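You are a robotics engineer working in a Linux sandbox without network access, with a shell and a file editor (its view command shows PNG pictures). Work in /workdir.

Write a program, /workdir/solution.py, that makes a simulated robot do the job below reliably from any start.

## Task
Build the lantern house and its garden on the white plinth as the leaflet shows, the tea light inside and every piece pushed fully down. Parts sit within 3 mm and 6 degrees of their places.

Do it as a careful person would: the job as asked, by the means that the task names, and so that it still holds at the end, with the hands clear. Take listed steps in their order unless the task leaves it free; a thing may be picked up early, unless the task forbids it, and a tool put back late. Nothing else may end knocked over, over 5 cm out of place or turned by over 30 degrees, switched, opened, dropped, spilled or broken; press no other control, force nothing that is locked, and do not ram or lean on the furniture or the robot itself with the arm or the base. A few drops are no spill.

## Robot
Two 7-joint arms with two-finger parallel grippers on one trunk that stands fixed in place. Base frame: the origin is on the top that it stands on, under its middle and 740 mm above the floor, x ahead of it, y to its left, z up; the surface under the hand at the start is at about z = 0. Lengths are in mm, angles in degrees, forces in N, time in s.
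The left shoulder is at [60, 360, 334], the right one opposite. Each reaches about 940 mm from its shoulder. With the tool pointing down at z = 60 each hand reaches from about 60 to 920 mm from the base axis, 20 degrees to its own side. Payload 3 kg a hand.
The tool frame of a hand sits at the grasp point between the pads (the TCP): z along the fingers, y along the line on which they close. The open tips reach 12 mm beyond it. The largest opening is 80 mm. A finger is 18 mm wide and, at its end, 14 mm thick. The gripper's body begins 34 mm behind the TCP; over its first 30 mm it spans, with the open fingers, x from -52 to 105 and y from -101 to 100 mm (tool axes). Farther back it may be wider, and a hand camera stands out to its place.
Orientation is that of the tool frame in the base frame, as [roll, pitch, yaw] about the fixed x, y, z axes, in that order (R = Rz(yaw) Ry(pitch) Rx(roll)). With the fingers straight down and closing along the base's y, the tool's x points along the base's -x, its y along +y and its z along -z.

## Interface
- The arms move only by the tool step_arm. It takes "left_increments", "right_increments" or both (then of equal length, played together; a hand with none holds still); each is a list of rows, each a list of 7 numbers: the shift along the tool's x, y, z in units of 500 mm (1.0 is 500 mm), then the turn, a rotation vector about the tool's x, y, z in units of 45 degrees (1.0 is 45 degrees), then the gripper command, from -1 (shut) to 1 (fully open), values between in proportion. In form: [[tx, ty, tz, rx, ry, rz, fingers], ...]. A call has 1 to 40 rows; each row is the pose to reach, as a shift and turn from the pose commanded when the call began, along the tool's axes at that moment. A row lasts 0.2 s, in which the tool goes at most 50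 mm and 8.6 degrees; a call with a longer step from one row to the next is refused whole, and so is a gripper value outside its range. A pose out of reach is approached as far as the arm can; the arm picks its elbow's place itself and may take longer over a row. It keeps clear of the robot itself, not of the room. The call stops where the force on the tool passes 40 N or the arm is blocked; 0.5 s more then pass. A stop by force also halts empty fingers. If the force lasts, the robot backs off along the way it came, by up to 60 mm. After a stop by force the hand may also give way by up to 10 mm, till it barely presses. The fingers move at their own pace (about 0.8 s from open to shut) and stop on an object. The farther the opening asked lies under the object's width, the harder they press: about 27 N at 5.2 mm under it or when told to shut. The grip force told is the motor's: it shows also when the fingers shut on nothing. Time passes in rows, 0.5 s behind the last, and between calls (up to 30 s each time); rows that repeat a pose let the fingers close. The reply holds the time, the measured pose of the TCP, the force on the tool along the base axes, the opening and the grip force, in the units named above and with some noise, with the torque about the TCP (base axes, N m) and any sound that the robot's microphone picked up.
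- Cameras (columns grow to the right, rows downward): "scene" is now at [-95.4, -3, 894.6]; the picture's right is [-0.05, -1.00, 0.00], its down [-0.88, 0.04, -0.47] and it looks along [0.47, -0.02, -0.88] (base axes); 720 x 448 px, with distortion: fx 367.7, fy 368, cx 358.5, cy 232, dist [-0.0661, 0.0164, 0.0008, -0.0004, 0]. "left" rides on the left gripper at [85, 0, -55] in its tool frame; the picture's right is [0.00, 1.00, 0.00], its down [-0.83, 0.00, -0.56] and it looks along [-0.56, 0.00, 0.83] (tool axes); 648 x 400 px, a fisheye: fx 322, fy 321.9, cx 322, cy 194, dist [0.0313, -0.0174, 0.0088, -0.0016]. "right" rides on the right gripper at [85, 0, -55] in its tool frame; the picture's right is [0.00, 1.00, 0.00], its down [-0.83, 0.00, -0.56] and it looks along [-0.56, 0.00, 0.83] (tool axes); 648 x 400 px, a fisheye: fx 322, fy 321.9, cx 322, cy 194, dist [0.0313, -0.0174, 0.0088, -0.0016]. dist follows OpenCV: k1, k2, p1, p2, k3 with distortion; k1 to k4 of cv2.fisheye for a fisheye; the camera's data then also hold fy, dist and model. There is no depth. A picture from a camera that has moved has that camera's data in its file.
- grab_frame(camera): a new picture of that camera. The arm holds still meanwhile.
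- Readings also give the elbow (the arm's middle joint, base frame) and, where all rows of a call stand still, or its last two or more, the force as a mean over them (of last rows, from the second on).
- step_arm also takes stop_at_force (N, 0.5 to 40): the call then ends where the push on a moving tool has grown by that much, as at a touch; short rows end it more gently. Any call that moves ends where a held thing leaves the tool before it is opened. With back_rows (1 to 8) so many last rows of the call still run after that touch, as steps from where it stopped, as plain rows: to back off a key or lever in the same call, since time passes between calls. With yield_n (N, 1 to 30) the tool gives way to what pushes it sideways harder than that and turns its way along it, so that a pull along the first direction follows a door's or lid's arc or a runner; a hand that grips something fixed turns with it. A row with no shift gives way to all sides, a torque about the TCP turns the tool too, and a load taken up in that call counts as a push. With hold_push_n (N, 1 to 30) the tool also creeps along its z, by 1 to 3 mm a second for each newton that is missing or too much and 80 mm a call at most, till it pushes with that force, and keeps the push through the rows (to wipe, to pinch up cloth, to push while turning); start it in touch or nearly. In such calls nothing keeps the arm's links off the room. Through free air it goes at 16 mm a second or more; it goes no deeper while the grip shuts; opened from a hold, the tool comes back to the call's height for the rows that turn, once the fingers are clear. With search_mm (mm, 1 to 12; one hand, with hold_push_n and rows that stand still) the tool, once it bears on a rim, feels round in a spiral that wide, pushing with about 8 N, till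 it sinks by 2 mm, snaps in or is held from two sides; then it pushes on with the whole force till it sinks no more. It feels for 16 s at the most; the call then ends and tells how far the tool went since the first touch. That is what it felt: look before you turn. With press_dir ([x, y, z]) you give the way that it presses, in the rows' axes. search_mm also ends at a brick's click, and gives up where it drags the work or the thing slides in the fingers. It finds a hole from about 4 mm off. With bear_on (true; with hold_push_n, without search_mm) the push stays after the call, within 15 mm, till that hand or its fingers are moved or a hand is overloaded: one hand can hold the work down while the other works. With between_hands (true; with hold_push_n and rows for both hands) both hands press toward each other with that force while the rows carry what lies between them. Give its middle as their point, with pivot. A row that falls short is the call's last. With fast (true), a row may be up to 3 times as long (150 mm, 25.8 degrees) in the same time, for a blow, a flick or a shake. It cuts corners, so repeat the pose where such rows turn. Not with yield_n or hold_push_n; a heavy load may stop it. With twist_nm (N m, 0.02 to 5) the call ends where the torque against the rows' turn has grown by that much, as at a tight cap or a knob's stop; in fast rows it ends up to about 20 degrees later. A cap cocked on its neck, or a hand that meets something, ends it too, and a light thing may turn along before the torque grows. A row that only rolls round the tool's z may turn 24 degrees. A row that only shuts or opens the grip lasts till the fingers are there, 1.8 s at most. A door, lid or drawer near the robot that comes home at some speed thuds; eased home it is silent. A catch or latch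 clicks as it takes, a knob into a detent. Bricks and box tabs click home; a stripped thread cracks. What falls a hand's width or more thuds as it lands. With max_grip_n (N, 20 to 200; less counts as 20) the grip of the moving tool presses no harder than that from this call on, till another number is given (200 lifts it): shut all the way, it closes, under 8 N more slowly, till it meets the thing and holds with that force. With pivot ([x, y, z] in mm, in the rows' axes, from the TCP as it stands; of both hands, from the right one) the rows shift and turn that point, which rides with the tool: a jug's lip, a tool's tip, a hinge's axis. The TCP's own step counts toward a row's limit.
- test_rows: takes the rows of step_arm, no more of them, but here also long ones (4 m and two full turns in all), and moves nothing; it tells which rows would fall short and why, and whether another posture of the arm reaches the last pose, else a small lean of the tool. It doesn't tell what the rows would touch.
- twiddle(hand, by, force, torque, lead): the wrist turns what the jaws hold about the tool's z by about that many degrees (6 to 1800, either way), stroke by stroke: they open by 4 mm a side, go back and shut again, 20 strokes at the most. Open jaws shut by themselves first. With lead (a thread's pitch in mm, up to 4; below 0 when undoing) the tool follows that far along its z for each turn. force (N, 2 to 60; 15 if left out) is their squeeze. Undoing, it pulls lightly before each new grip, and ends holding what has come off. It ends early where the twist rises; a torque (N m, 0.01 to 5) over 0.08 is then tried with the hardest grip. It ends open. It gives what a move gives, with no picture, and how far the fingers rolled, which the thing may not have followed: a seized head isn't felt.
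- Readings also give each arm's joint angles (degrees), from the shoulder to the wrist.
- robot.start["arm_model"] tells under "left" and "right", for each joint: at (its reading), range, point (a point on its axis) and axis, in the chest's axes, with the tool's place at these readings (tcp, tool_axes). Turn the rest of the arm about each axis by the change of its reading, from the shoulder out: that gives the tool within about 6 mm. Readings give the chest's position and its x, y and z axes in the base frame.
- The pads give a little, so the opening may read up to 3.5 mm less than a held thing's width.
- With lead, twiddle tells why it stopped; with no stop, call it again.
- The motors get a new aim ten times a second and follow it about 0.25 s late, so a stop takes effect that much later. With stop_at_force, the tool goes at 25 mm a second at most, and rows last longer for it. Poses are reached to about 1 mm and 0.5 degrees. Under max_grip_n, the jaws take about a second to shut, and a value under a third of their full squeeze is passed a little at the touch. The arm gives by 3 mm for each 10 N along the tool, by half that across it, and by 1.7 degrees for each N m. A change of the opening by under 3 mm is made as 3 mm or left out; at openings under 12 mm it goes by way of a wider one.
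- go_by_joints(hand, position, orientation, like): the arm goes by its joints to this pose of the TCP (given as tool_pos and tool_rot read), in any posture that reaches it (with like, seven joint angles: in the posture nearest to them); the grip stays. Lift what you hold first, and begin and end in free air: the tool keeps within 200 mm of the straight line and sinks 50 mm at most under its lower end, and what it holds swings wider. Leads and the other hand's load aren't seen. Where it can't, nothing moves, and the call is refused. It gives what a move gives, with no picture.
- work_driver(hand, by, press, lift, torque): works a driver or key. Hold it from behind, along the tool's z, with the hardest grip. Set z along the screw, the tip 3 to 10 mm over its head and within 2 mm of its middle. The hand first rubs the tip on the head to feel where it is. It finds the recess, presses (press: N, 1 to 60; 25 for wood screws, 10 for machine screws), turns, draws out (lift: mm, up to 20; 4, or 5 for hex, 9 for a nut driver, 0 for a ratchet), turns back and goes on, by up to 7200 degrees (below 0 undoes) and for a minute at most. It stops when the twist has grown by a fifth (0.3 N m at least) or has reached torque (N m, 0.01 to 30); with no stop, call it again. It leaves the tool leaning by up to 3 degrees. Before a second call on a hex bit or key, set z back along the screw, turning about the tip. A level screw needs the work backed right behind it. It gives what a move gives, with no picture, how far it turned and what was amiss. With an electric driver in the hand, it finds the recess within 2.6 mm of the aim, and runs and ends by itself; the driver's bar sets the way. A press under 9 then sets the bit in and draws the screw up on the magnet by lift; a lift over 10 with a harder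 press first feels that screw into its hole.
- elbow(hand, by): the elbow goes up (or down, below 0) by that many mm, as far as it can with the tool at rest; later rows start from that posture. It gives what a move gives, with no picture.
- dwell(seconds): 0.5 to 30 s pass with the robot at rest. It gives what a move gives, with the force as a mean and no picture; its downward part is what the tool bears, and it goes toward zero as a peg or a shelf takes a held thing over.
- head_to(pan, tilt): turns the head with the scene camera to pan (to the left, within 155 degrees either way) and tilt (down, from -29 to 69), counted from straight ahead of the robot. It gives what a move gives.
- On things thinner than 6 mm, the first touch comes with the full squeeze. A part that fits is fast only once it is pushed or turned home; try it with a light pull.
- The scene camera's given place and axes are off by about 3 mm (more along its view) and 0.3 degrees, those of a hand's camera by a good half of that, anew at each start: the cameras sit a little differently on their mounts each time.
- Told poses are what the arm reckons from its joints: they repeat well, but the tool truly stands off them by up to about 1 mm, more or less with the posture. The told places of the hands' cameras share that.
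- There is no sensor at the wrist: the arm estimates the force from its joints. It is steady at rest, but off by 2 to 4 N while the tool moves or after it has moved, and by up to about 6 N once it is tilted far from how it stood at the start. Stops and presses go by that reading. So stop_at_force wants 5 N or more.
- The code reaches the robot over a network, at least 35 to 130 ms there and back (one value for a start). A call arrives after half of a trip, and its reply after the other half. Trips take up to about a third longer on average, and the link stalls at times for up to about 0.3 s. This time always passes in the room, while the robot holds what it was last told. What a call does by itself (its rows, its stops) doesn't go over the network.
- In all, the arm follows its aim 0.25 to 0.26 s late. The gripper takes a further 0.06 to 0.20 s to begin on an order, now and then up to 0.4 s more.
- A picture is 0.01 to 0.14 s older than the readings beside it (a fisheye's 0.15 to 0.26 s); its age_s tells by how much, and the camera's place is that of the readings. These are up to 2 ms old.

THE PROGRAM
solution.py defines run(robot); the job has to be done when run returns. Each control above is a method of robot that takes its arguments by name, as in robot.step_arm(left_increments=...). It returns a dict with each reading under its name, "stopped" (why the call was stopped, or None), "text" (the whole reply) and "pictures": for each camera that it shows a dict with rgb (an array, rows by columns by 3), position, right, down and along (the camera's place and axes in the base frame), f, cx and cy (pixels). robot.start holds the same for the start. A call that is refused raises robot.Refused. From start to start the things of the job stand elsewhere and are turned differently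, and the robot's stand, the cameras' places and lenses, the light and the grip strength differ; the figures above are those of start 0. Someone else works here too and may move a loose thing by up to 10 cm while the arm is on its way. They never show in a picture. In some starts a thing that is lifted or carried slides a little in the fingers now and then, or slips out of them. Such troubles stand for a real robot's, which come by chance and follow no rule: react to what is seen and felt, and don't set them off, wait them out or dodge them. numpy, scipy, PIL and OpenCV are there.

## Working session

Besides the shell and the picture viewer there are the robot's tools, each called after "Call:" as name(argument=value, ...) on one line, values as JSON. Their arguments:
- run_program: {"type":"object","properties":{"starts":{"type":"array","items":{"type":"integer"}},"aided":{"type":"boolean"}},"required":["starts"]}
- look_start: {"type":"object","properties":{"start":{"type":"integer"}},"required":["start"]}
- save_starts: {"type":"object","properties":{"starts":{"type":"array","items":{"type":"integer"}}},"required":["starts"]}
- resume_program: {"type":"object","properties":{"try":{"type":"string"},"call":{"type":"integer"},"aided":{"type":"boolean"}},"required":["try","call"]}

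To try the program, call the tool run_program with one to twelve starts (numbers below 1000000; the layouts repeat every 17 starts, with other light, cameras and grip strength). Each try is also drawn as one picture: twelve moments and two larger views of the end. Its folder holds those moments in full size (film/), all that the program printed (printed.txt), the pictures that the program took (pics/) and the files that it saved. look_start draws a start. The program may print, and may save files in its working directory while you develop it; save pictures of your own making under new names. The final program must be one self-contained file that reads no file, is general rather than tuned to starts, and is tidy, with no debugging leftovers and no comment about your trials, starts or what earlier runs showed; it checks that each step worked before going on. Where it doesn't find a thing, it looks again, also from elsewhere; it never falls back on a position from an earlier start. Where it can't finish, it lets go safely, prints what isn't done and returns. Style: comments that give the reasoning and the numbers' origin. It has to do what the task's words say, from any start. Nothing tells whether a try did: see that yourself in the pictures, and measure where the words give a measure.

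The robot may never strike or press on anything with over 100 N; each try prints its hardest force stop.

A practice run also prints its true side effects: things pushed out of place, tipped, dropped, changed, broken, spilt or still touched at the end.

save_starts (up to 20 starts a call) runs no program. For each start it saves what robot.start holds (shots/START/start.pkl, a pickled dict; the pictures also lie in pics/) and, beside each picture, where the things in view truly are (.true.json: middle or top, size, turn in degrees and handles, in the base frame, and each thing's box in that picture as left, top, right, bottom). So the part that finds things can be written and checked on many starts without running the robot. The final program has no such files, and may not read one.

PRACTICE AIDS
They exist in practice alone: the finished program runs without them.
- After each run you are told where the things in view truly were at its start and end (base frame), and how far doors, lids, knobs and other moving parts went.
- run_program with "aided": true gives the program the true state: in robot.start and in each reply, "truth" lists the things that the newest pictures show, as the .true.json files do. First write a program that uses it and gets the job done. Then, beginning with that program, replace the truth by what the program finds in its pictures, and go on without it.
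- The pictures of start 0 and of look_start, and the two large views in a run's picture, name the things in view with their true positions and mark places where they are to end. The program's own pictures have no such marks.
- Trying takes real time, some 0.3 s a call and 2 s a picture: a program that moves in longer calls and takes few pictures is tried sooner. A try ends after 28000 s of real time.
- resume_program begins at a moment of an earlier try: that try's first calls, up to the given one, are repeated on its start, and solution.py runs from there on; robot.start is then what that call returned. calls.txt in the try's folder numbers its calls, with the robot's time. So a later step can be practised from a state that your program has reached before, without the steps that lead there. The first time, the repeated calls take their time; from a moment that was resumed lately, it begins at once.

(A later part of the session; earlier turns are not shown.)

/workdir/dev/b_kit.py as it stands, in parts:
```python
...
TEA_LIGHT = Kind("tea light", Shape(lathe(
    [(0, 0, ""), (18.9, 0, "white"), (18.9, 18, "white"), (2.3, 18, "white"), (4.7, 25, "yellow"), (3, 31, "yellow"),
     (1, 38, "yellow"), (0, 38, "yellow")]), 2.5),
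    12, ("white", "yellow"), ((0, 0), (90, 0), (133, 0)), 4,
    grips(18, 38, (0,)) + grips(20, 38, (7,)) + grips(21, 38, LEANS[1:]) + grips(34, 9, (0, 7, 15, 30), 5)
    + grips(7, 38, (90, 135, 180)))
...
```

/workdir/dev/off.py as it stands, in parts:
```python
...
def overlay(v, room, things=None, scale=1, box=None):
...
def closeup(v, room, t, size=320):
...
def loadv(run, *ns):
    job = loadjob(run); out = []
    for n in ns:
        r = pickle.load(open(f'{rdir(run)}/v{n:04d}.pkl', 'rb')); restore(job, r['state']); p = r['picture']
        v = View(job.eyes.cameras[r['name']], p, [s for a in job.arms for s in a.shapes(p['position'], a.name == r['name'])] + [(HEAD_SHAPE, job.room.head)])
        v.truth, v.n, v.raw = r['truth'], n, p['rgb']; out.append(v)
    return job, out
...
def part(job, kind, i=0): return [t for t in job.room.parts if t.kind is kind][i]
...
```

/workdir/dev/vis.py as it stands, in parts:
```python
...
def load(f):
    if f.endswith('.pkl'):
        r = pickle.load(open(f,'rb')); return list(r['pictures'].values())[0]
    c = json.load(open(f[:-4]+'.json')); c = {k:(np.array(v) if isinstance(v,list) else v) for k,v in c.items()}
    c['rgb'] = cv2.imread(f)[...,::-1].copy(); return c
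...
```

```bash
cd /workdir; cat dev/L.sh; cat dev/x_log.py | head -120; ls runs/036_start73; grep -v "  pass" runs/036_start73/log.txt | head -80 | cut -c1-220
```

```text
#!/bin/bash
# L.sh run [from-regex] [n] : log without insertion rows
grep -v "^      #" /workdir/runs/$1/log.txt | sed -n "/${2:-.}/,\$p" | cut -c1-170 | head -${3:-60}


# ---- development logging (not part of the final program)
import sys, pickle, time, traceback, functools
np.set_printoptions(precision=1, suppress=True, linewidth=200)
def vs(v): return f'[s{v.seen:.2f} c{v.colour:.2f} g{v.gain:.2f} e{v.edges:.2f}]'
class Spy:
    def __init__(s, robot): s.r, s.n, s.start, s.Refused, s.truth = robot, 0, robot.start, robot.Refused, []
    def __getattr__(s, name):
        def f(**k):
            s.n += 1
            try: rep = getattr(s.r, name)(**k)
            except s.r.Refused as e: print(f'    #{s.n} REFUSED {name}: {e}'); raise
            if name == 'grab_frame':
                new = rep.get('truth') or []
                s.truth = new + [t for t in s.truth if t['name'] not in {x['name'] for x in new}]
            else:
                ex = [l[:110] for l in rep['text'].split('\n') if l and not l.startswith(('left_', 'right_', 'chest', 'head', 'time', 'stops so')) and 'joints allow' not in l]
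                if ex and name != 'dwell' and 'every row is' not in ex[0] and 'as much as was asked' not in ex[0] or any('sound' in l or 'heard' in l for l in ex): print(f'    #{s.n} {name}', ex)
            return rep
        return f
def terr(t, truth):
    c = [x for x in true_poses(truth or []) if x[0] is t.kind]
    if t.pose is None or not c: return ''
    mid = spot(t.pose, [96, 0, 133]) if t.kind is LEAFLET else mid_of(t)
    k, T, tilt, cen = min(c, key=lambda x: norm(x[3] - mid))
    per = 360 / t.kind.turns; dy = (heading(t.pose) - heading(T) + per / 2) % per - per / 2
    return f'TRUE d {mid - cen} tilt {tilt}' + (f' dyaw {dy:.1f}' if tilt < 30 and per > 40 else '')
def where(t): return 'lost' if t.pose is None else f'{t.centre} yaw {heading(t.pose):.0f} lean {lean(t.pose):.0f}'
def state(job):
    things = job.room.bases + job.room.parts; ix = lambda t: None if t is None else things.index(t)
    return dict(things=[(t.pose, ix(t.base), t.place, t.held) for t in things], wall=job.room.wall, table=np.packbits(job.room.table), floor=job.room.floor, head=job.room.head,
                cams={k: (c.correction, c.doubt, c.gains) for k, c in job.eyes.cameras.items()},
                arms=[(ix(a.load), a.hold, a.grip_width, a.opening, a.mount) for a in job.arms], reply={k: v for k, v in job.arms[0].reply.items() if k not in ('pictures', 'truth')})
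def restore(job, s):
    things = job.room.bases + job.room.parts
    for t, (p, b, pl, h) in zip(things, s['things']):
        t.pose, t.base, t.place, t.held = p, None if b is None else things[b], pl, h
        if b == 0: t.place = min((st for _, st in STEPS), key=lambda st: np.abs(st - pl).max())
    job.room.head = s.get('head', np.eye(4))
    job.room.wall, job.room.floor = s['wall'], s['floor']; job.room.table = np.unpackbits(s['table']).reshape(job.room.table.shape) > 0
    job.room.inland = CELL * cv2.distanceTransform(np.pad(np.uint8(job.room.table), 1), cv2.DIST_L2, 5)[1:-1, 1:-1]
    for k, v in s['cams'].items(): c = job.eyes.cameras[k]; c.correction, c.doubt, c.gains = v
    for a, (l, *v) in zip(job.arms, s['arms']): a.load = None if l is None else things[l]; a.hold, a.grip_width, a.opening, a.mount = v
def after(cls, name):
    def deco(g):
        f = getattr(cls, name) if cls else globals()[name]
        def w(*a, **k):
            t0 = time.process_time()
            try: r = f(*a, **k)
            except Trouble as e: g(e, time.process_time() - t0, *a, **k); raise
            g(r, time.process_time() - t0, *a, **k); return r
        setattr(cls, name, w) if cls else globals().__setitem__(name, w)
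    return deco
J = []
def instrument(save=True):
    @after(Job, '__init__')
    def _(r, dt, s, robot): J[:] = [s]
    @after(View, '__init__')
    def _(r, dt, s, cam, pic, robot):
        s.n = J[0].robot.n
        if save: pickle.dump(dict(name=cam.name, picture=pic, truth=J[0].robot.truth, state=state(J[0])), open(f'v{s.n:04d}.pkl', 'wb'))
    @after(Room, 'locate')
    def _(r, dt, s, t, views, anywhere=False):
        if anywhere or not r.good or not (t in s.bases or t.base):
            print(f'  locate{"*" * anywhere} {t.name} {[v.n for v in views]} {r.good}', vs(s.results[0][1]) if s.results else '', where(t), terr(t, J[0].robot.truth), np.array([x[0] for x in s.results[:3]]), f'{dt:.1f}s')
    @after(Eyes, 'calibrate')
    def _(r, dt, s, views): print('  calib', [between(np.eye(4), c.correction) * [1, 1, 1, 10, 10, 10] for c in s.cameras.values()], terr(s.room.plinth, J[0].robot.truth))
    @after(Eyes, 'aim')
    def _(r, dt, s, arm, *a, **k):
        if r is not True and r is not np.True_ or dt > 4: print('  aim', arm.name, r, f'{dt:.1f}s')
    f0 = Eyes.measure_hold
    def mh(s, arm, views, *a, **k):
        h = arm.hold
        try: f0(s, arm, views, *a, **k)
        finally: print(f'  hold {arm.load.name} {[v.n for v in views]}', vs(s.verdict), between(np.eye(4), inverse(arm.tool) @ arm.load.pose @ inverse(h)), 'w', arm.width, terr(arm.load, J[0].robot.truth))
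    Eyes.measure_hold = mh
    @after(None, 'plan_pick')
    def _(r, dt, arms, part, seat): print(f'  plan {r.cost:.1f}', r.arm and (r.arm.name, r.width, r.opening, round(lean(r.hold @ DOWN)), len(r.goals)), f'{dt:.1f}s')
    @after(Job, 'take')
    def _(r, dt, s, way, part): print(f'  #{s.robot.n} take w {way.arm.width}', vs(s.last) if isinstance(s.last, Verdict) else '')
    @after(Room, 'sits')
    def _(r, dt, s, part, views): print(f'  {"confirm" if part.base is s.plinth else "locate"} {part.name} {[v.n for v in views]} {r}', vs(s.last[0]), s.last[1], f'{s.last[2]:.1f}', terr(part, J[0].robot.truth))
    @after(Room, 'stays')
    def _(r, dt, s, t, views): r or print(f'  ALARM {t.name} {[v.n for v in views]}', terr(t, J[0].robot.truth))
    @after(None, 'ways_to_pass')
    def _(r, dt, *a): print(f'  pass {r[1].cost:.1f}', r[1].arm and (r[1].arm.name, r[0].goals[0][:3, 3], r[1].width, round(lean(r[1].hold @ DOWN))), f'{dt:.1f}s')
    @after(None, 'plan_shove')
    def _(r, dt, *a): print(f'  #{J[0].robot.n} shove {r.cost:.1f}', r.arm and (r.arm.name, r.goals[-3][:3, 3], r.goals[-1][:3, 3]), f'{dt:.1f}s')
    @after(Job, 'set_down')
    def _(r, dt, s, arm): print(f'  #{s.robot.n} set down at', arm.tool[:3, 3], r)
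    f1, f2, f3 = Job.insert, Arm.follow, Job.step
    def ins(s, arm, goal, *a):
        arm.goal = goal; r = f1(s, arm, goal, *a); arm.goal = None; return r
    def fol(s, goals, **o):
        r = f2(s, goals, **o)
        if getattr(s, 'goal', None) is not None: print(f'      #{s.robot.n}', {k[:6]: v for k, v in o.items() if k != 'press_dir'}, between(s.goal, s.tool), 'f', s.force, 't', s.reply['time'])
        return r
    def stp(s):
        kind = s.open_steps()[0][0]
        print(f'== #{s.robot.n} {kind.name} t={s.arms[0].reply["time"]} cpu={time.process_time():.0f}', flush=True)
        if save: pickle.dump(state(s), open(f's{s.robot.n:04d}.pkl', 'wb'))
        return f3(s)
    Job.insert, Arm.follow, Job.step = ins, fol, stp
real_run = run
def run(robot):
    out = sys.stdout; sys.stdout = open('log.txt', 'w', buffering=1)
    instrument(); spy = Spy(robot)
    pickle.dump(robot.start, open('start.pkl', 'wb'))
    try: globals().get('experiment', real_run)(spy)
    except Exception: print(traceback.format_exc().strip())
    sys.stdout = out
    lines = open('log.txt').read().split('\n')
    print('\n'.join([l[17:80].replace('arm did not arrive ', '') for l in dict.fromkeys(lines[:-2]) if l.startswith('Trying')][:8] + [l[:120] for l in lines[-2:]]))
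calls.txt
film
film.png
log.txt
pics
printed.txt
s0071.pkl
s0101.pkl
s0110.pkl
s0206.pkl
s0328.pkl
s0430.pkl
s0480.pkl
s0490.pkl
s0500.pkl
s0510.pkl
s0520.pkl
s0530.pkl
solution.py
start.pkl
v0007.pkl
v0010.pkl
v0013.pkl
v0016.pkl
v0020.pkl
v0023.pkl
v0027.pkl
v0031.pkl
v0035.pkl
v0039.pkl
v0042.pkl
v0045.pkl
v0049.pkl
v0052.pkl
v0055.pkl
v0058.pkl
v0061.pkl
v0064.pkl
v0068.pkl
v0071.pkl
v0074.pkl
v0077.pkl
v0080.pkl
v0088.pkl
v0100.pkl
v0101.pkl
v0107.pkl
v0116.pkl
v0119.pkl
v0122.pkl
v0125.pkl
v0128.pkl
v0131.pkl
v0134.pkl
v0137.pkl
v0140.pkl
v0143.pkl
v0146.pkl
v0149.pkl
v0152.pkl
v0156.pkl
v0159.pkl
v0163.pkl
v0166.pkl
v0170.pkl
v0173.pkl
v0177.pkl
v0180.pkl
v0184.pkl
v0187.pkl
v0191.pkl
v0198.pkl
v0203.pkl
v0206.pkl
v0209.pkl
v0212.pkl
v0215.pkl
v0218.pkl
v0221.pkl
v0224.pkl
v0227.pkl
v0230.pkl
v0234.pkl
v0237.pkl
v0241.pkl
v0244.pkl
v0248.pkl
v0251.pkl
v0254.pkl
v0259.pkl
v0269.pkl
v0272.pkl
v0275.pkl
v0278.pkl
v0282.pkl
v0285.pkl
v0291.pkl
v0294.pkl
v0304.pkl
v0307.pkl
v0311.pkl
v0314.pkl
v0318.pkl
v0321.pkl
v0325.pkl
v0328.pkl
v0331.pkl
v0333.pkl
v0336.pkl
v0339.pkl
v0343.pkl
v0346.pkl
v0350.pkl
v0353.pkl
v0357.pkl
v0360.pkl
v0363.pkl
v0366.pkl
v0371.pkl
v0374.pkl
v0377.pkl
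v0380.pkl
v0384.pkl
v0387.pkl
v0391.pkl
v0398.pkl
v0406.pkl
v0409.pkl
v0413.pkl
v0416.pkl
v0420.pkl
v0423.pkl
v0427.pkl
v0430.pkl
v0433.pkl
v0435.pkl
v0438.pkl
v0441.pkl
v0445.pkl
v0448.pkl
v0452.pkl
v0455.pkl
v0459.pkl
v0462.pkl
v0466.pkl
v0469.pkl
v0472.pkl
v0475.pkl
v0478.pkl
v0480.pkl
v0484.pkl
v0488.pkl
v0490.pkl
v0494.pkl
v0498.pkl
v0500.pkl
v0504.pkl
v0508.pkl
v0510.pkl
v0514.pkl
v0518.pkl
v0520.pkl
v0524.pkl
v0528.pkl
v0530.pkl
v0534.pkl
v0538.pkl
v0540.pkl
  locate* plinth [7] True [s0.97 c0.93 g0.83 e0.97] [302.3  61.6  11. ] yaw -161 lean 0 TRUE d [-2.7  3.6 -0. ] tilt 0 dyaw -0.3 [7.7 6.1 6.1] 0.8s
  locate* house parts board [7] True [s0.54 c0.98 g0.93 e0.73] [379.4 406.1  10. ] yaw 4 lean 0 TRUE d [-4.6  3.1 -0. ] tilt 0 dyaw -0.3 [6.  4.6 3.9] 0.9s
  locate* garden parts board [7] True [s0.88 c0.81 g0.76 e0.73] [ 377.  -255.8   10. ] yaw 0 lean 0  [5.9 5.9 5.1] 0.9s
  locate* leaflet [7] True [s1.00 c0.91 g0.40 e0.84] [612.1  49.6 129.4] yaw 0 lean 0  [6.1 2.4 2.3] 0.6s
OFF right [ 33.5  -6.4  27.6 151.4   5.1  34.5  -3.3] [  52.4    6.2    0.6  136.2   -0.3   37.6 -106.6] [  46.2    6.3    6.8  136.2   -1.5   37.5 -105.8]
  calib [array([ 0.9, -0.6, -1.6,  0.8,  1.5, -0.2]), array([ 0.2, -0.8, -4.1,  0.2,  1. ,  0.6]), array([-0.2,  1.5,  3. , -1.2,  1.1,  0.6])] TRUE d [-0.8  0.2 -0.1] tilt 0 dyaw -0.3
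  locate* roof [7] True [s0.91 c0.81 g0.62 e0.79] [ 439.8 -209.7   43.7] yaw 0 lean 1 TRUE d [-0.2  0.3  2.6] tilt 0 dyaw 0.1 [5.6 4.5 4.1] 0.7s
  locate* snowman [7] False [s0.39 c0.90 g0.79 e0.32] [-81.4  33.8  14.8] yaw -52 lean 102 TRUE d [-435.4  264.8  -27.2] tilt 0 [3.6 3.5 3.4] 1.3s
  locate* chimney [7] True [s0.64 c0.77 g0.51 e0.88] [ 304.6 -235.2   30.6] yaw 178 lean 2 TRUE d [-0.4 -0.2  0.8] tilt 0 dyaw -1.8 [5.2 5.2 5.2] 0.7s
  locate* tea light [7] True [s0.82 c0.72 g0.39 e0.84] [225.9 331.9  26.5] yaw 34 lean 32 TRUE d [-2.1 -1.1  2.5] tilt 23 [4.8 4.5 4.2] 0.9s
OFF right [  -0.9   -1.4   20.9  143.4   12.    38.4 -154.3] [   5.3   -2.4    1.6  147.    16.7   41.4 -126.1] [  -7.3   -2.4   14.3  147.    17.7   41.4 -126.6]
  locate* roof [31, 35] True [s0.93 c0.89 g0.86 e0.81] [ 438.  -210.9   39.9] yaw -180 lean 0 TRUE d [-2.  -0.9 -1.2] tilt 0 dyaw 0.0 [6.2 5.3 4.6] 2.1s
  locate roof [31, 35] True [s0.93 c0.89 g0.86 e0.81] [ 438.  -210.9   39.8] yaw 180 lean 0 TRUE d [-2.  -0.9 -1.3] tilt 0 dyaw -0.0 [6.2] 0.1s
  locate* snowman [39] False [s0.42 c0.89 g0.79 e0.31] [-77.2  36.1  14.2] yaw -41 lean 100 TRUE d [-431.2  267.1  -27.8] tilt 0 [3.6 3.5 3.2] 1.5s
  locate* snowman [42, 45] False [s0.35 c0.80 g0.52 e0.23] [107.2 391.   20.1] yaw -28 lean 60 TRUE d [-246.8  622.   -21.9] tilt 0 [2.4 2.4 2.2] 6.5s
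  locate* snowman [49, 52] True [s0.74 c0.73 g0.49 e0.76] [ 352.8 -231.3   41.2] yaw -2 lean 1 TRUE d [-1.2 -0.3 -0.8] tilt 0 [4.7 4.6 4.5] 5.6s
  locate* snowman [55, 58] True [s0.83 c0.73 g0.43 e0.83] [ 353.  -230.4   41.4] yaw -2 lean 0 TRUE d [-1.   0.6 -0.6] tilt 0 [4.9 4.9 4.9] 2.6s
  locate snowman [55, 58] True [s0.83 c0.71 g0.40 e0.83] [ 353.  -230.6   41.3] yaw -3 lean 0 TRUE d [-1.   0.4 -0.7] tilt 0 [4.8] 0.2s
  locate* chimney [61, 64] True [s0.78 c0.92 g0.82 e0.79] [ 304.  -234.6   29.5] yaw 0 lean 0 TRUE d [-1.   0.4 -0.3] tilt 0 dyaw 0.2 [5.9 5.9 5.9] 1.6s
  locate chimney [61, 64] True [s0.78 c0.92 g0.82 e0.79] [ 303.9 -234.5   29.4] yaw 0 lean 0 TRUE d [-1.1  0.5 -0.4] tilt 0 dyaw 0.3 [5.9] 0.1s
  locate* tea light [68, 71] True [s0.96 c0.68 g0.44 e0.89] [228.  332.6  24.8] yaw 3 lean 24 TRUE d [ 0.  -0.4  0.8] tilt 23 [5.2 5.2 5. ] 1.8s
  locate tea light [68, 71] True [s0.95 c0.69 g0.45 e0.90] [228.1 332.7  24.6] yaw 3 lean 23 TRUE d [ 0.1 -0.3  0.6] tilt 23 [5.2] 0.1s
== #71 tea light t=146.7 cpu=48
  aim left True 5.3s
  aim left True 4.3s
  locate* tea light [77, 80] True [s0.95 c0.70 g0.44 e0.92] [227.6 332.9  24.3] yaw 3 lean 23 TRUE d [-0.4 -0.1  0.3] tilt 23 [5.3 5.1 5.1] 1.8s
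  locate tea light [77, 80] True [s0.95 c0.70 g0.44 e0.92] [227.6 332.9  24.2] yaw 3 lean 23 TRUE d [-0.4 -0.1  0.2] tilt 23 [5.3] 0.1s
  plan 11.5 ('right', 38, 58, 30, 2) 7.2s
  locate tea light [77, 80, 88] True [s0.95 c0.75 g0.51 e0.87] [226.6 333.5  24.2] yaw 3 lean 23 TRUE d [-1.4  0.5  0.2] tilt 23 [5.3] 0.2s
  #91 take w 35.6 [s0.96 c0.84 g0.58 e0.81]
  hold tea light [100, 101] [s0.97 c0.92 g0.36 e0.38] [ 4.3  0.6  4.6  0.4 -4.9  1.3] w 35.4 TRUE d [-1.2  0.2 -1.7] tilt 1
Trying again, as the tea light is not to be made out in the fingers.
== #101 tea light t=215.0 cpu=72
    #104 go_by_joints ['heard: thud, thud', 'stopped (right hand): the held thing left the tool; the commanded pose is now the measured one']
Trying again, as the tea light has slipped out of the fingers.
== #110 tea light t=234.9 cpu=74
  locate* tea light [116, 119] False [s0.90 c0.98 g0.61 e0.19] [451.1  99.6  14.5] yaw 31 lean 142 TRUE d [332.1 579.6  -4.5] tilt 0 [3.4 3.2 3.2] 5.2s
  locate* tea light [122] False [s0.86 c1.00 g0.92 e0.28] [  -2.2 -297.5   15.7] yaw -120 lean 143 TRUE d [-121.2  182.5   -3.3] tilt 0 [4.5 4.  4. ] 1.0s
OFF left [ 25.5 -13.5  19.2 143.5   3.1  55.2 -18. ] [ 59.2  -3.3  -5.4 134.4   7.7  48.8  88.8] [ 51.9  -3.2   1.9 134.3   8.2  48.9  88.6]
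  locate* tea light [125, 128] False [s0.84 c0.98 g0.67 e0.26] [456.9  97.8  10.5] yaw 21 lean 136 TRUE d [337.9 577.8  -8.5] tilt 0 [3.7 3.5 3.4] 4.3s
  locate* tea light [131, 134] False [s0.91 c1.00 g0.86 e0.17] [406.9 211.6  15.3] yaw -96 lean 163 TRUE d [287.9 691.6  -3.7] tilt 0 [4.  3.9 3.7] 4.5s
  locate* tea light [137, 140] False [s0.89 c1.00 g0.62 e0.22] [  56.3 -284.3   15.9] yaw -124 lean 139 TRUE d [-62.7 195.7  -3.1] tilt 0 [3.7 3.6 3.6] 4.5s
  locate* tea light [143, 146] False [s0.90 c1.00 g0.79 e0.11] [221.7 141.2  17.1] yaw -75 lean 155 TRUE d [102.7 621.2  -1.9] tilt 0 [3.7 3.7 3.7] 3.8s
  locate* tea light [149, 152] False [s0.70 c0.96 g0.86 e0.30] [116.7 366.1  22.9] yaw 17 lean 13 TRUE d [ -2.3 846.1   3.9] tilt 0 [3.6 3.5 3.5] 4.0s
  locate* tea light [156, 159] False [s0.59 c0.98 g0.61 e0.46] [434.5  85.7  36.3] yaw 84 lean 108 TRUE d [315.5 565.7  17.3] tilt 0 [3.8 3.8 3.4] 4.9s
OFF left [ 30.2   1.2   3.7 153.6  26.4  18.7 -70.6] [ 49.3   3.   -6.8 150.  -26.1  23.7  86.1] [ 40.8   3.    1.5 149.9 -27.4  24.   87.1]
  locate* tea light [163, 166] False [s0.92 c1.00 g0.72 e0.08] [294.8 168.3  16.2] yaw 124 lean 133 TRUE d [175.8 648.3  -2.8] tilt 0 [3.3 3.2 3.1] 4.3s
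  locate* tea light [170, 173] False [s0.88 c0.97 g0.60 e0.33] [450.2  87.1  27.2] yaw 44 lean 147 TRUE d [331.2 567.1   8.2] tilt 0 [3.4 3.4 3.3] 5.1s
  locate* tea light [177, 180] False [s0.86 c0.94 g0.67 e0.27] [193.4 124.8  19.2] yaw -118 lean 109 TRUE d [ 74.4 604.8   0.2] tilt 0 [3.6 3.5 3.5] 4.5s
OFF right [ -5.6 -11.2  -3.4 141.8  -1.9  55.5  -7.5] [ -14.9    1.6    0.5  128.9   -7.6   47.3 -109.3] [  -4.4    1.6  -10.1  129.    -7.3   47.1 -109.8]
  locate* tea light [184, 187] True [s0.30 c0.86 g0.69 e0.69] [-27.1 -92.6  42.3] yaw 18 lean 21 TRUE d [-146.1  387.4   23.3] tilt 0 [4.5 4.3 4.2] 4.5s
    #192 REFUSED go_by_joints: it found no way there; nothing moved
REFUSED right [121.1 -58.  -58.6 172.4 -41.9  58.1 -72.7] [102.6 -87.9 -12.2 154.9 -49.5  55.8 -34. ] [ -9.9 -40.8  -7.2 145.6  -5.1  75.    0.7]
OFF right [109.  -71.2 -33.7 163.9 -42.6  54.9 -55.4] [102.6 -87.9 -12.2 154.9 -49.5  55.8 -34. ] [ 69.6 -84.2  -1.8 158.4  -8.   39.8 -64. ]
OFF right [ 69.6 -84.2  -1.8 158.4  -8.   39.8 -64. ] [111.2 -87.1  42.7 137.8  38.1  73.4  38.9] [141.  -63.3  36.5 140.5   2.9  60.9  67.7]
  locate* tea light [191, 198] False [s0.88 c0.96 g0.58 e0.32] [  25.7 -294.5   14.5] yaw -71 lean 129 TRUE d [-93.3 185.5  -4.5] tilt 0 [3.8 3.8 3.8] 4.5s
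OFF right [ 88.7 -75.7  68.2 173.   56.6  71.7  57.9] [ 80.4 -91.  -14.8 152.7  67.9  87.   -5.5] [ 69.3 -88.1 -15.  152.   72.9  96.7  -8.5]
  locate* tea light [203, 206] False [s0.90 c0.99 g0.61 e0.15] [ 113.3 -370.4   13.4] yaw -161 lean 132 TRUE d [ -5.7 109.6  -5.6] tilt 0 [2.8 2.8 2.7] 4.6s
Trying again, as the tea light is not to be seen.
== #206 tea light t=450.4 cpu=151
  ALARM plinth [209] TRUE d [-16.9 -55.8   0.1] tilt 0 dyaw -1.3
  locate* plinth [209] True [s0.96 c0.93 g0.82 e0.98] [319.4 114.1  11. ] yaw -160 lean 0 TRUE d [-1.6  0.1 -0. ] tilt 0 dyaw 0.4 [7.7 6.1 6.1] 0.9s
  locate* tea light [224] False [s0.87 c1.00 g0.91 e0.26] [   3.5 -293.    16.6] yaw -17 lean 148 TRUE d [-115.5  187.    -2.4] tilt 0 [4.4 4.3 4. ] 0.9s
  locate* tea light [227, 230] False [s0.84 c0.98 g0.51 e0.33] [111.1 352.2  19. ] yaw 133 lean 91 TRUE d [ -7.9 832.2   0. ] tilt 0 [3.6 3.4 3.2] 4.1s
  locate* tea light [234, 237] False [s0.86 c0.97 g0.13 e0.20] [ 108.2 -353.3   17.8] yaw -173 lean 107 TRUE d [-10.8 126.7  -1.2] tilt 0 [2.3 2.3 2.3] 4.4s
  locate* tea light [241, 244] False [s0.79 c0.99 g0.64 e0.30] [114.6 355.1  20.8] yaw -3 lean 74 TRUE d [ -4.4 835.1   1.8] tilt 0 [3.7 3.7 3.2] 4.4s
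  locate* tea light [248, 251] False [s0.11 c0.82 g-0.05 e0.57] [-29.2 -16.6  28.7] yaw 151 lean 122 TRUE d [-148.2  463.4    9.7] tilt 0 [3.  2.8 2.7] 4.9s
OFF right [ 81.6 -79.8  22.6 164.6  39.5  85.4   1. ] [ 70.8 -94.8  76.2 172.6  73.3  85.2  18. ] [ 73.4 -86.4  73.7 173.2  69.1  77.1  20.5]
  locate* tea light [254, 259] False [s0.89 c0.98 g0.59 e0.35] [  44.  -287.2   18.1] yaw -149 lean 107 TRUE d [-75.  192.8  -0.9] tilt 0 [3.9 3.9 3.8] 5.0s
OFF right [124.5 -90.8  92.6  69.6  16.   57.9 -26.6] [109.6 -90.8  54.1  72.1  14.3  60.2 -13.3] [113.3 -85.3  60.9  72.3   3.7  59.4  -8.5]
OFF right [ 94.4 -91.   15.1  74.5  13.4  62.6  -0.2] [ 79.7 -91.  -23.1  77.   11.3  64.8  13.2] [ 61.8 -78.7 -43.7  75.   43.1  73.5  -1.1]
OFF left [ 22.6 -13.9  22.1 143.5   4.1  55.4 -18.4] [ 48.   -3.3   5.8 134.3   8.6  48.9  88.1] [ 40.   -3.3  13.8 134.3   9.   48.9  87.9]
  locate* tea light [269, 272] False [s0.89 c0.98 g0.59 e0.25] [  62.2 -288.5   12.4] yaw -87 lean 133 TRUE d [-56.8 191.5  -6.6] tilt 0 [3.2 3.1 3.1] 4.3s
  locate* tea light [275, 278] False [s0.89 c1.00 g0.65 e0.29] [  55.9 -288.1   14.5] yaw -110 lean 134 TRUE d [-63.1 191.9  -4.5] tilt 0 [4.  3.8 3.8] 4.6s
  locate* tea light [282, 285] True [s0.42 c0.82 g0.58 e0.61] [-61.  -57.4  20.2] yaw -52 lean 88 TRUE d [-180.   422.6    1.2] tilt 0 [4.1 4.  4. ] 4.9s
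OFF right [-12.1 -41.5   0.  116.8 -16.4  18.3 -86.6] [-16.6 -84.8   5.9 104.8 -22.  -10.7 -65.6] [  81.3  -44.4   33.3  102.2 -139.6   65.6  -47.4]
  aim right True 4.6s
  aim right True 7.2s
  locate* tea light [291, 294] False [s0.91 c1.00 g0.77 e0.23] [  10.8 -291.7   17.7] yaw -1 lean 110 TRUE d [-108.2  188.3   -1.3] tilt 0 [4.1 4.  4. ] 5.5s
OFF right [ 71.9 -61.2  81.9 167.2  64.8  55.7  51.3] [ 55.7 -91.   76.7 123.8  92.4  48.8  38.6] [ 57.7 -80.3  80.8 123.6  84.9  39.4  39. ]
```

View /workdir/runs/036_start73/film.png

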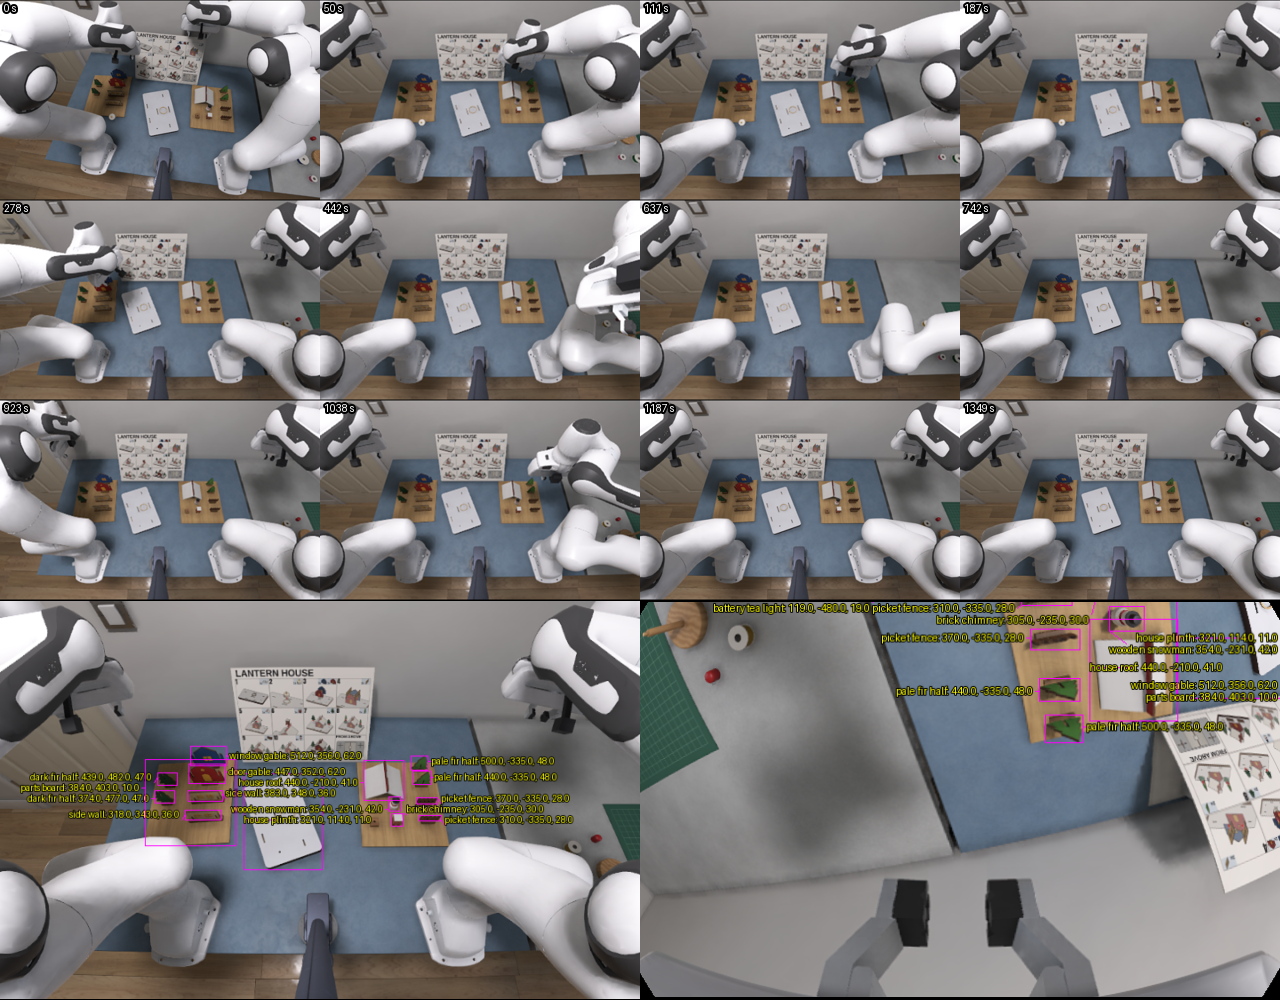

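```bash
cd /workdir; cat dev/off.py dev/o.sh; cat dev/x_truth.py; python3 - <<'E'
import pickle,glob
for f in sorted(glob.glob('runs/036_start73/v*.pkl'))[20:60]:
    d=pickle.load(open(f,'rb'))
    print(f[-9:], d['name'], [(t['name'], t.get('middle') or t.get('top')) for t in d['truth'] if 'plinth' in t['name'] or 'tea' in t['name']])
E
sed -n 85,112p runs/036_start73/calls.txt | cut -c1-250
```

```text
# offline helpers (dev only)
import pickle, sys, glob, time, os
sys.path.insert(0, '/workdir/dev')
from vis import tile
np.set_printoptions(precision=2, suppress=True, linewidth=200)
class FakeRobot:
    def __init__(s, start): s.start = start
def setup(n):
    start = pickle.load(open(f'/workdir/shots/{n}/start.pkl', 'rb'))
    room = Room(); L, R = Arm(FakeRobot(start), 'left', room), Arm(FakeRobot(start), 'right', room); L.other, R.other = R, L
    return room, (L, R), {k: Camera(k, p) for k, p in start['pictures'].items()}
def getview(f, arms, cams):
    r = pickle.load(open(f, 'rb')); (nm, p), = r['pictures'].items()
    for a in arms: a.read(r['last'])
    v = View(cams[nm], p, [s for a in arms for s in a.shapes(p['position'], a.name == nm)]); v.truth = r.get('truth'); return v
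def overlay(v, room, things=None, scale=1, box=None):
    things = room.known() if things is None else [t for t in things if t.pose is not None]
    im = cv2.resize(np.clip(255 * (v.rgb / 255) ** 0.8, 0, 255).astype(np.uint8)[..., ::-1], None, fx=scale, fy=scale, interpolation=cv2.INTER_CUBIC)
    d = Drawing(v, room, room.known())
    for t in things:
        e = Edges(t, d, 2)
        for p, o, c in zip(e.pixel, e.offset, e.clarity):
            q = (p + 0.5) * scale - 0.5
            cv2.circle(im, tuple(np.int32(q.round()).tolist()), 0 if scale < 3 else 1, (0, 255, 0) if c > 0.5 and abs(o) < 1 else (255, 0, 255), -1)
    if box:
        c = (v.project(things[0].centre[None])[0] * scale).astype(int); im = cv2.getRectSubPix(im, (box, box), (float(c[0]), float(c[1])))
    return im
def terr(t, truth):
    c = [x for x in true_poses(truth) if x[0] is t.kind]
    if t.pose is None or not c: return 'none'
    mid = spot(t.pose, [96, 0, 133]) if t.kind is LEAFLET else mid_of(t)
    k, T, tilt, cen = min(c, key=lambda x: norm(x[3] - mid))
    per = 360 / t.kind.turns; dy = (heading(t.pose) - heading(T) + per / 2) % per - per / 2
    return f'd {mid - cen} tilt {lean(t.pose):.1f}/{tilt}' + (f' yaw {dy:.1f}' if tilt < 30 and per > 40 else '')
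def vs(v): return f'[s{v.seen:.2f} c{v.colour:.2f} g{v.gain:.2f} e{v.edges:.2f}]'
def calib(n):
    room, arms, cams = setup(n)
    v = getview(f'runs/015_start{n}/scene.pkl', arms, cams)
    v.truth = [t for f in glob.glob(f'runs/015_start{n}/*.pkl') for t in pickle.load(open(f,'rb'))['truth']]
    room.find_table(v)
    for t in room.bases[:3]: room.find(t,[v])
    V=[getview(f, arms, cams) for f in sorted(glob.glob(f'runs/015_start{n}/[lr][345].pkl'))]
    B=[b for b in room.bases[:3] if b.pose is not None]
    for S in (B[:1],B[:1]):
        adjust(room.backdrops(V+[v],S),{P:(P.pose,ON_TABLE) for P in S},{**{c:c.doubt for c in cams.values()},**{w:np.array([.5,.5,.5,.05,.05,.05]) for w in V}})
        for b in B: room.carry_riders(b)
    for c in cams.values(): c.doubt=c.doubt*0.4
    return room, arms, cams, v, V
PAL=np.array([(128,128,128),(255,255,255),(100,170,220),(255,255,255),(220,180,120),(60,30,0),(140,80,30),(200,0,0),(0,0,255),(255,255,0),(0,90,0),(0,220,0),(255,120,80),(255,0,120),(0,0,0)],np.uint8)[:,::-1]
def closeup(v, room, t, size=320):
    c=v.project(t.centre[None])[0]; r=t.shape.radius*v.camera.focal[0]/norm(t.centre-v.eye)*1.15; k=size/2/r
    M=np.array([[k,0,size/2-k*c[0]],[0,k,size/2-k*c[1]]])
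    im=cv2.warpAffine(np.clip(255*(v.rgb/255)**0.7,0,255).astype(np.uint8)[...,::-1],M,(size,size),flags=cv2.INTER_CUBIC)
    d=Drawing(v,room,room.known()); e=Edges(t,d,2)
    for p,o,cl in zip(e.pixel,e.offset,e.clarity):
        cv2.circle(im,tuple(np.int32((M@[*p,1]).round()).tolist()),1,(0,255,0) if cl>.5 and abs(o)<1 else (255,0,255),-1)
    m=v.match.copy(); m[...,:2]=0
    lab=(PAL[m.argmax(-1)]*m.max(-1)[...,None]+(1-m.max(-1)[...,None])*128).astype(np.uint8)
    return im, cv2.warpAffine(lab,M,(size,size),flags=cv2.INTER_NEAREST)

def restore(job, s):
    things = job.room.bases + job.room.parts
    for t, (p, b, pl, h) in zip(things, s['things']):
        t.pose, t.base, t.place, t.held = p, None if b is None else things[b], pl, h
        if b == 0: t.place = min((st for _, st in STEPS), key=lambda st: np.abs(st - pl).max())
    job.room.head = s.get('head', np.eye(4))
    job.room.wall, job.room.floor = s['wall'], s['floor']; job.room.table = np.unpackbits(s['table']).reshape(job.room.table.shape) > 0
    job.room.inland = CELL * cv2.distanceTransform(np.pad(np.uint8(job.room.table), 1), cv2.DIST_L2, 5)[1:-1, 1:-1]
    for k, v in s['cams'].items(): c = job.eyes.cameras[k]; c.correction, c.doubt, c.gains = v
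    for a, (l, *v) in zip(job.arms, s['arms']): a.load = None if l is None else things[l]; a.hold, a.grip_width, a.opening, a.mount = v
    for a in job.arms: a.read(s['reply'])
JOBS = {}
def rdir(run): return run if '/' in run else glob.glob(f'/workdir/runs/{run}')[0]
def loadjob(run):
    if run not in JOBS: JOBS[run] = Job(FakeRobot(pickle.load(open(rdir(run) + '/start.pkl', 'rb'))))
    return JOBS[run]
def loadv(run, *ns):
    job = loadjob(run); out = []
    for n in ns:
        r = pickle.load(open(f'{rdir(run)}/v{n:04d}.pkl', 'rb')); restore(job, r['state']); p = r['picture']
        v = View(job.eyes.cameras[r['name']], p, [s for a in job.arms for s in a.shapes(p['position'], a.name == r['name'])] + [(HEAD_SHAPE, job.room.head)])
        v.truth, v.n, v.raw = r['truth'], n, p['rgb']; out.append(v)
    return job, out
def loads(run, n):
    job = loadjob(run); restore(job, pickle.load(open(f'{rdir(run)}/s{n:04d}.pkl', 'rb'))); return job
def part(job, kind, i=0): return [t for t in job.room.parts if t.kind is kind][i]
def truepose(t, truth):
    c = [x for x in true_poses(truth) if x[0] is t.kind]
    return min(c, key=lambda x: 0 if t.pose is None else norm(x[3] - t.centre))[1]
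import re
def samples(name, runs, whats=('locate', 'hold', 'confirm'), per=8):
    out = []
    for run in [r for a in runs for r in sorted(glob.glob('/workdir/runs/' + a))]:
        ns = []
        for line in open(run + '/log.txt'):
            m = re.match(r'  (locate|hold|confirm) ([a-z ]+) \[([\d, ]+)\]', line)
            if m and m[2] == name and m[1] in whats and 'False' not in line: ns += [n for n in eval('[' + m[3] + ']') if n not in ns]
        for n in ns[:per]:
            job, (v,) = loadv(run, n); room = job.room
            if not v.camera.fisheye: continue
            c = [t for t in room.parts if t.name == name and t.base is not room.plinth and t.pose is not None]
            if not c: continue
            t = min(c, key=lambda t: norm(v.project(t.centre[None])[0] - v.camera.middle) - 300 * t.held)
            tr = [x for x in true_poses(v.truth) if x[0] is t.kind and norm(x[3] - t.centre) < 10 and x[2] < 2]
            if not tr: continue
            u = Thing(t.kind); u.pose = min((tr[0][1] @ w for w in t.kind.twins()), key=lambda p: apart(p, t.pose)[1])
            v.camera = copy.copy(v.camera)
            out.append((u, room.backdrops([v], [t])[0], run[-12:], n))
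    return out
def fit_shape(make, p, data, rounds=(3, 2, 1.5, 1.5)):
    names = list(p); x = np.array([p[k] for k in names], float)
    first = [u.pose for u, *_ in data]; st = [np.zeros(6) for _ in data]
    prior = np.diag(np.array([.6, .6, .6, .4, .4, .5]) ** -2.)
    for reach in rounds:
        S = make(**dict(zip(names, x))); tree = cKDTree(S.edge_point); D = []
        for i in range(len(x)):
            for h in (1e-3, -1e-3):
                E = make(**dict(zip(names, x + h * np.eye(len(x))[i]))).edge_point
                if E.shape == S.edge_point.shape and np.abs(E - S.edge_point).max() < .1: break
            D.append((E - S.edge_point) / h)
        D = np.array(D); H, g, keep = np.eye(len(x)) * .5, np.zeros(len(x)), []
        for (u, b, *_), s in zip(data, st):
            u.shape = S; e = Edges(u, b.with_things([u]), reach); m, P, sl = e.misses()
            w = 4 * e.weight * e.clarity / (1 + (m / (reach / 2.5)) ** 2) ** 1.5; w /= 1 + w.sum() / 320
            c = u.centre; A = np.c_[sl, np.radians(np.cross(P - c, sl))]
            B = ((D[:, tree.query(e.point)[1]] @ u.pose[:3, :3].T) * sl).sum(-1).T
            prior = np.diag(np.array(getattr(u, 'prior', [.6, .6, .6, .4, .4, .5])) ** -2.)
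            AA, AB, Am = (A.T * w) @ A + prior, (A.T * w) @ B, (A.T * w) @ m - prior @ s
            H += (B.T * w) @ B - AB.T @ np.linalg.solve(AA, AB); g += (B.T * w) @ m - AB.T @ np.linalg.solve(AA, Am); keep.append((AA, AB, Am))
        d = np.linalg.solve(H, g); x += d
        for (u, *_), s, f, (AA, AB, Am) in zip(data, st, first, keep):
            s += np.linalg.solve(AA, Am - AB @ d); C = pose(*spot(f, S.centre)); u.pose = C @ twist(s) @ inverse(C) @ f
    print(len(data), 'views;', ', '.join(f'{k} {p[k]}->{v:.2f}({s:.2f})' for k, v, s in zip(names, x, np.sqrt(np.diag(inverse(H))))))
    print('  mean offs', np.mean(st, 0), 'rms', np.std(st, 0), 'edges', np.mean([judge(u, [b]).edges for u, b, *_ in data]).round(3))
def show(data, size=400, n=4, file='/tmp/a.png'):
    ims = []
    for u, b, *r in data:
        v = b.view; c = v.project(u.centre[None])[0]; k = size / 2 / (u.shape.radius * v.camera.focal[0] / norm(u.centre - v.eye) * 1.1)
        M = np.array([[k, 0, size / 2 - k * c[0]], [0, k, size / 2 - k * c[1]]])
        im = cv2.warpAffine(np.clip(255 * (v.rgb / 255) ** 0.7, 0, 255).astype(np.uint8)[..., ::-1], M, (size, size), flags=cv2.INTER_CUBIC)
        e = Edges(u, b.with_things([u]), 2)
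        for q, o, cl in zip(e.pixel, e.offset, e.clarity): cv2.circle(im, tuple(np.int32((M @ [*q, 1]).round()).tolist()), 1, (0, 255, 0) if cl > .5 and abs(o) < 1 else (255, 0, 255), -1)
        cv2.putText(im, ' '.join(map(str, r)), (4, 14), 0, .45, (0, 255, 255), 1); ims.append(im)
    cv2.imwrite(file, tile(ims, n))
#!/bin/bash
# run an offline script with the library in front
cd /workdir; f=/tmp/k$$.py; cat dev/a_head.py dev/b_kit.py dev/c_view.py dev/c_fit.py dev/c_room.py dev/d_motion.py $(ls dev/e_job.py 2>/dev/null) dev/off.py dev/x_truth.py $1 > $f; shift; OMP_NUM_THREADS=1 OPENBLAS_NUM_THREADS=1 python3 $f "$@"; rm $f

TRUE = {'house plinth': (PLINTH, 11, 0), 'battery tea light': (TEA_LIGHT, 19, 0), 'door gable': (DOOR, 54, 0), 'window gable': (WINDOW, 54, 0),
        'side wall': (WALL, 28, 0), 'dark fir half': (DARK_FIR, 39, 0), 'pale fir half': (PALE_FIR, 40, 0), 'picket fence': (FENCE, 20, 0),
        'house roof': (ROOF, 32.5, 90), 'brick chimney': (CHIMNEY, 22, 90), 'wooden snowman': (SNOWMAN, 34, 0)}
def true_poses(truth):
    out = []
    for t in truth:
        if t['name'] == 'parts board': k, h, y = BOARDS[0 if t['centre'][1] > 0 else 1][0], 10, 90
        elif 'leaflet' in t['name']:
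            out.append((LEAFLET, pose(*t['centre'][:2], 0, yaw=t['yaw'] + 90) @ pose(-96), 0, np.array(t['centre']))); continue
        elif t['name'] in TRUE: k, h, y = TRUE[t['name']]
        else: continue
        out.append((k, pose(*t['centre'], yaw=t['yaw'] + y) @ pose(z=-h), t['tilt'], np.array(t['centre'])))
    return out
def mid_of(t):
    h = [h for k, h, _ in TRUE.values() if k is t.kind]
    return spot(t.pose, [0, 0, h[0]]) if h else t.centre
v0074.pkl scene [('house plinth', None), ('battery tea light', None)]
v0077.pkl left [('house plinth', None), ('battery tea light', None)]
v0080.pkl left [('house plinth', None), ('battery tea light', None)]
v0088.pkl right [('house plinth', None), ('battery tea light', None)]
v0100.pkl left [('house plinth', None), ('battery tea light', None)]
v0101.pkl right [('house plinth', None), ('battery tea light', None)]
v0107.pkl scene [('house plinth', None), ('battery tea light', None)]
v0116.pkl left [('house plinth', None), ('battery tea light', None)]
v0119.pkl left [('house plinth', None), ('battery tea light', None)]
v0122.pkl scene [('house plinth', None), ('battery tea light', None)]
v0125.pkl left [('house plinth', None), ('battery tea light', None)]
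v0128.pkl left [('house plinth', None), ('battery tea light', None)]
v0131.pkl left [('house plinth', None), ('battery tea light', None)]
v0134.pkl left [('house plinth', None), ('battery tea light', None)]
v0137.pkl left [('house plinth', None), ('battery tea light', None)]
v0140.pkl left [('house plinth', None), ('battery tea light', None)]
v0143.pkl left [('house plinth', None), ('battery tea light', None)]
v0146.pkl left [('house plinth', None), ('battery tea light', None)]
v0149.pkl left [('house plinth', None), ('battery tea light', None)]
v0152.pkl left [('house plinth', None), ('battery tea light', None)]
v0156.pkl right [('house plinth', None), ('battery tea light', None)]
v0159.pkl right [('house plinth', None), ('battery tea light', None)]
v0163.pkl left [('house plinth', None), ('battery tea light', None)]
v0166.pkl left [('house plinth', None), ('battery tea light', None)]
v0170.pkl right [('house plinth', None), ('battery tea light', None)]
v0173.pkl right [('house plinth', None), ('battery tea light', None)]
v0177.pkl left [('house plinth', None), ('battery tea light', None)]
v0180.pkl left [('house plinth', None), ('battery tea light', None)]
v0184.pkl right [('house plinth', None), ('battery tea light', None)]
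v0187.pkl right [('house plinth', None), ('battery tea light', None)]
v0191.pkl right [('house plinth', None), ('battery tea light', None)]
v0198.pkl right [('house plinth', None), ('battery tea light', None)]
v0203.pkl right [('house plinth', None), ('battery tea light', None)]
v0206.pkl right [('house plinth', None), ('battery tea light', None)]
v0209.pkl scene [('house plinth', None), ('battery tea light', None)]
v0212.pkl left [('house plinth', None), ('battery tea light', None)]
v0215.pkl left [('house plinth', None), ('battery tea light', None)]
v0218.pkl left [('house plinth', None), ('battery tea light', None)]
v0221.pkl left [('house plinth', None), ('battery tea light', None)]
v0224.pkl scene [('house plinth', None), ('battery tea light', None)]
85 193.8 s go_by_joints
86 195.3 s step_arm
87 196.3 s dwell
88 196.4 s grab_frame
89 197.6 s step_arm
90 199.6 s step_arm
91 201.2 s step_arm
92 202.8 s step_arm
93 203.9 s step_arm
94 206.3 s go_by_joints
95 208.1 s go_by_joints
96 208.8 s step_arm
97 208.9 s test_rows
98 213.9 s go_by_joints
99 215.0 s dwell
100 215.0 s grab_frame
101 215.1 s grab_frame
102 221.5 s go_by_joints
103 223.9 s go_by_joints
104 225.8 s go_by_joints
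105 227.1 s go_by_joints
106 228.1 s dwell
107 228.2 s grab_frame
108 231.8 s go_by_joints
109 234.1 s go_by_joints
110 234.9 s step_arm
111 236.0 s step_arm
112 237.0 s step_arm
```

```bash
cd /workdir; python3 - <<'E'
import pickle,glob
last=None
for f in sorted(glob.glob('runs/036_start73/v*.pkl'))[15:60]:
    d=pickle.load(open(f,'rb'))
    s=[(t['name'][:9], t['centre']) for t in sorted(d['truth'],key=lambda t:t['name']) if 'plinth' in t['name'] or 'tea' in t['name']]
    if s!=last: print(f[-9:], d['name'], s)
    last=s
E
cat > /tmp/t.py <<'E'
job,V=loadv('036_start73',100,101)
t=part(job,TEA_LIGHT)
ims=[overlay(v,job.room,[t,job.room.plinth]) for v in V]
c=[closeup(v,job.room,t,324)[0] for v in V]
cv2.imwrite('/tmp/a.png',np.vstack([np.hstack(ims),np.hstack(c+c)]))
E
dev/o.sh /tmp/t.py
```

```text
v0058.pkl right [('battery t', [228.0, 333.0, 24.0]), ('house pli', [305.0, 58.0, 11.0])]
v0100.pkl left [('battery t', [313.0, 36.0, 67.0]), ('house pli', [305.0, 58.0, 11.0])]
v0107.pkl scene [('battery t', [119.0, -480.0, 19.0]), ('house pli', [305.0, 58.0, 11.0])]
v0116.pkl left [('battery t', [119.0, -480.0, 19.0]), ('house pli', [321.0, 114.0, 11.0])]
```

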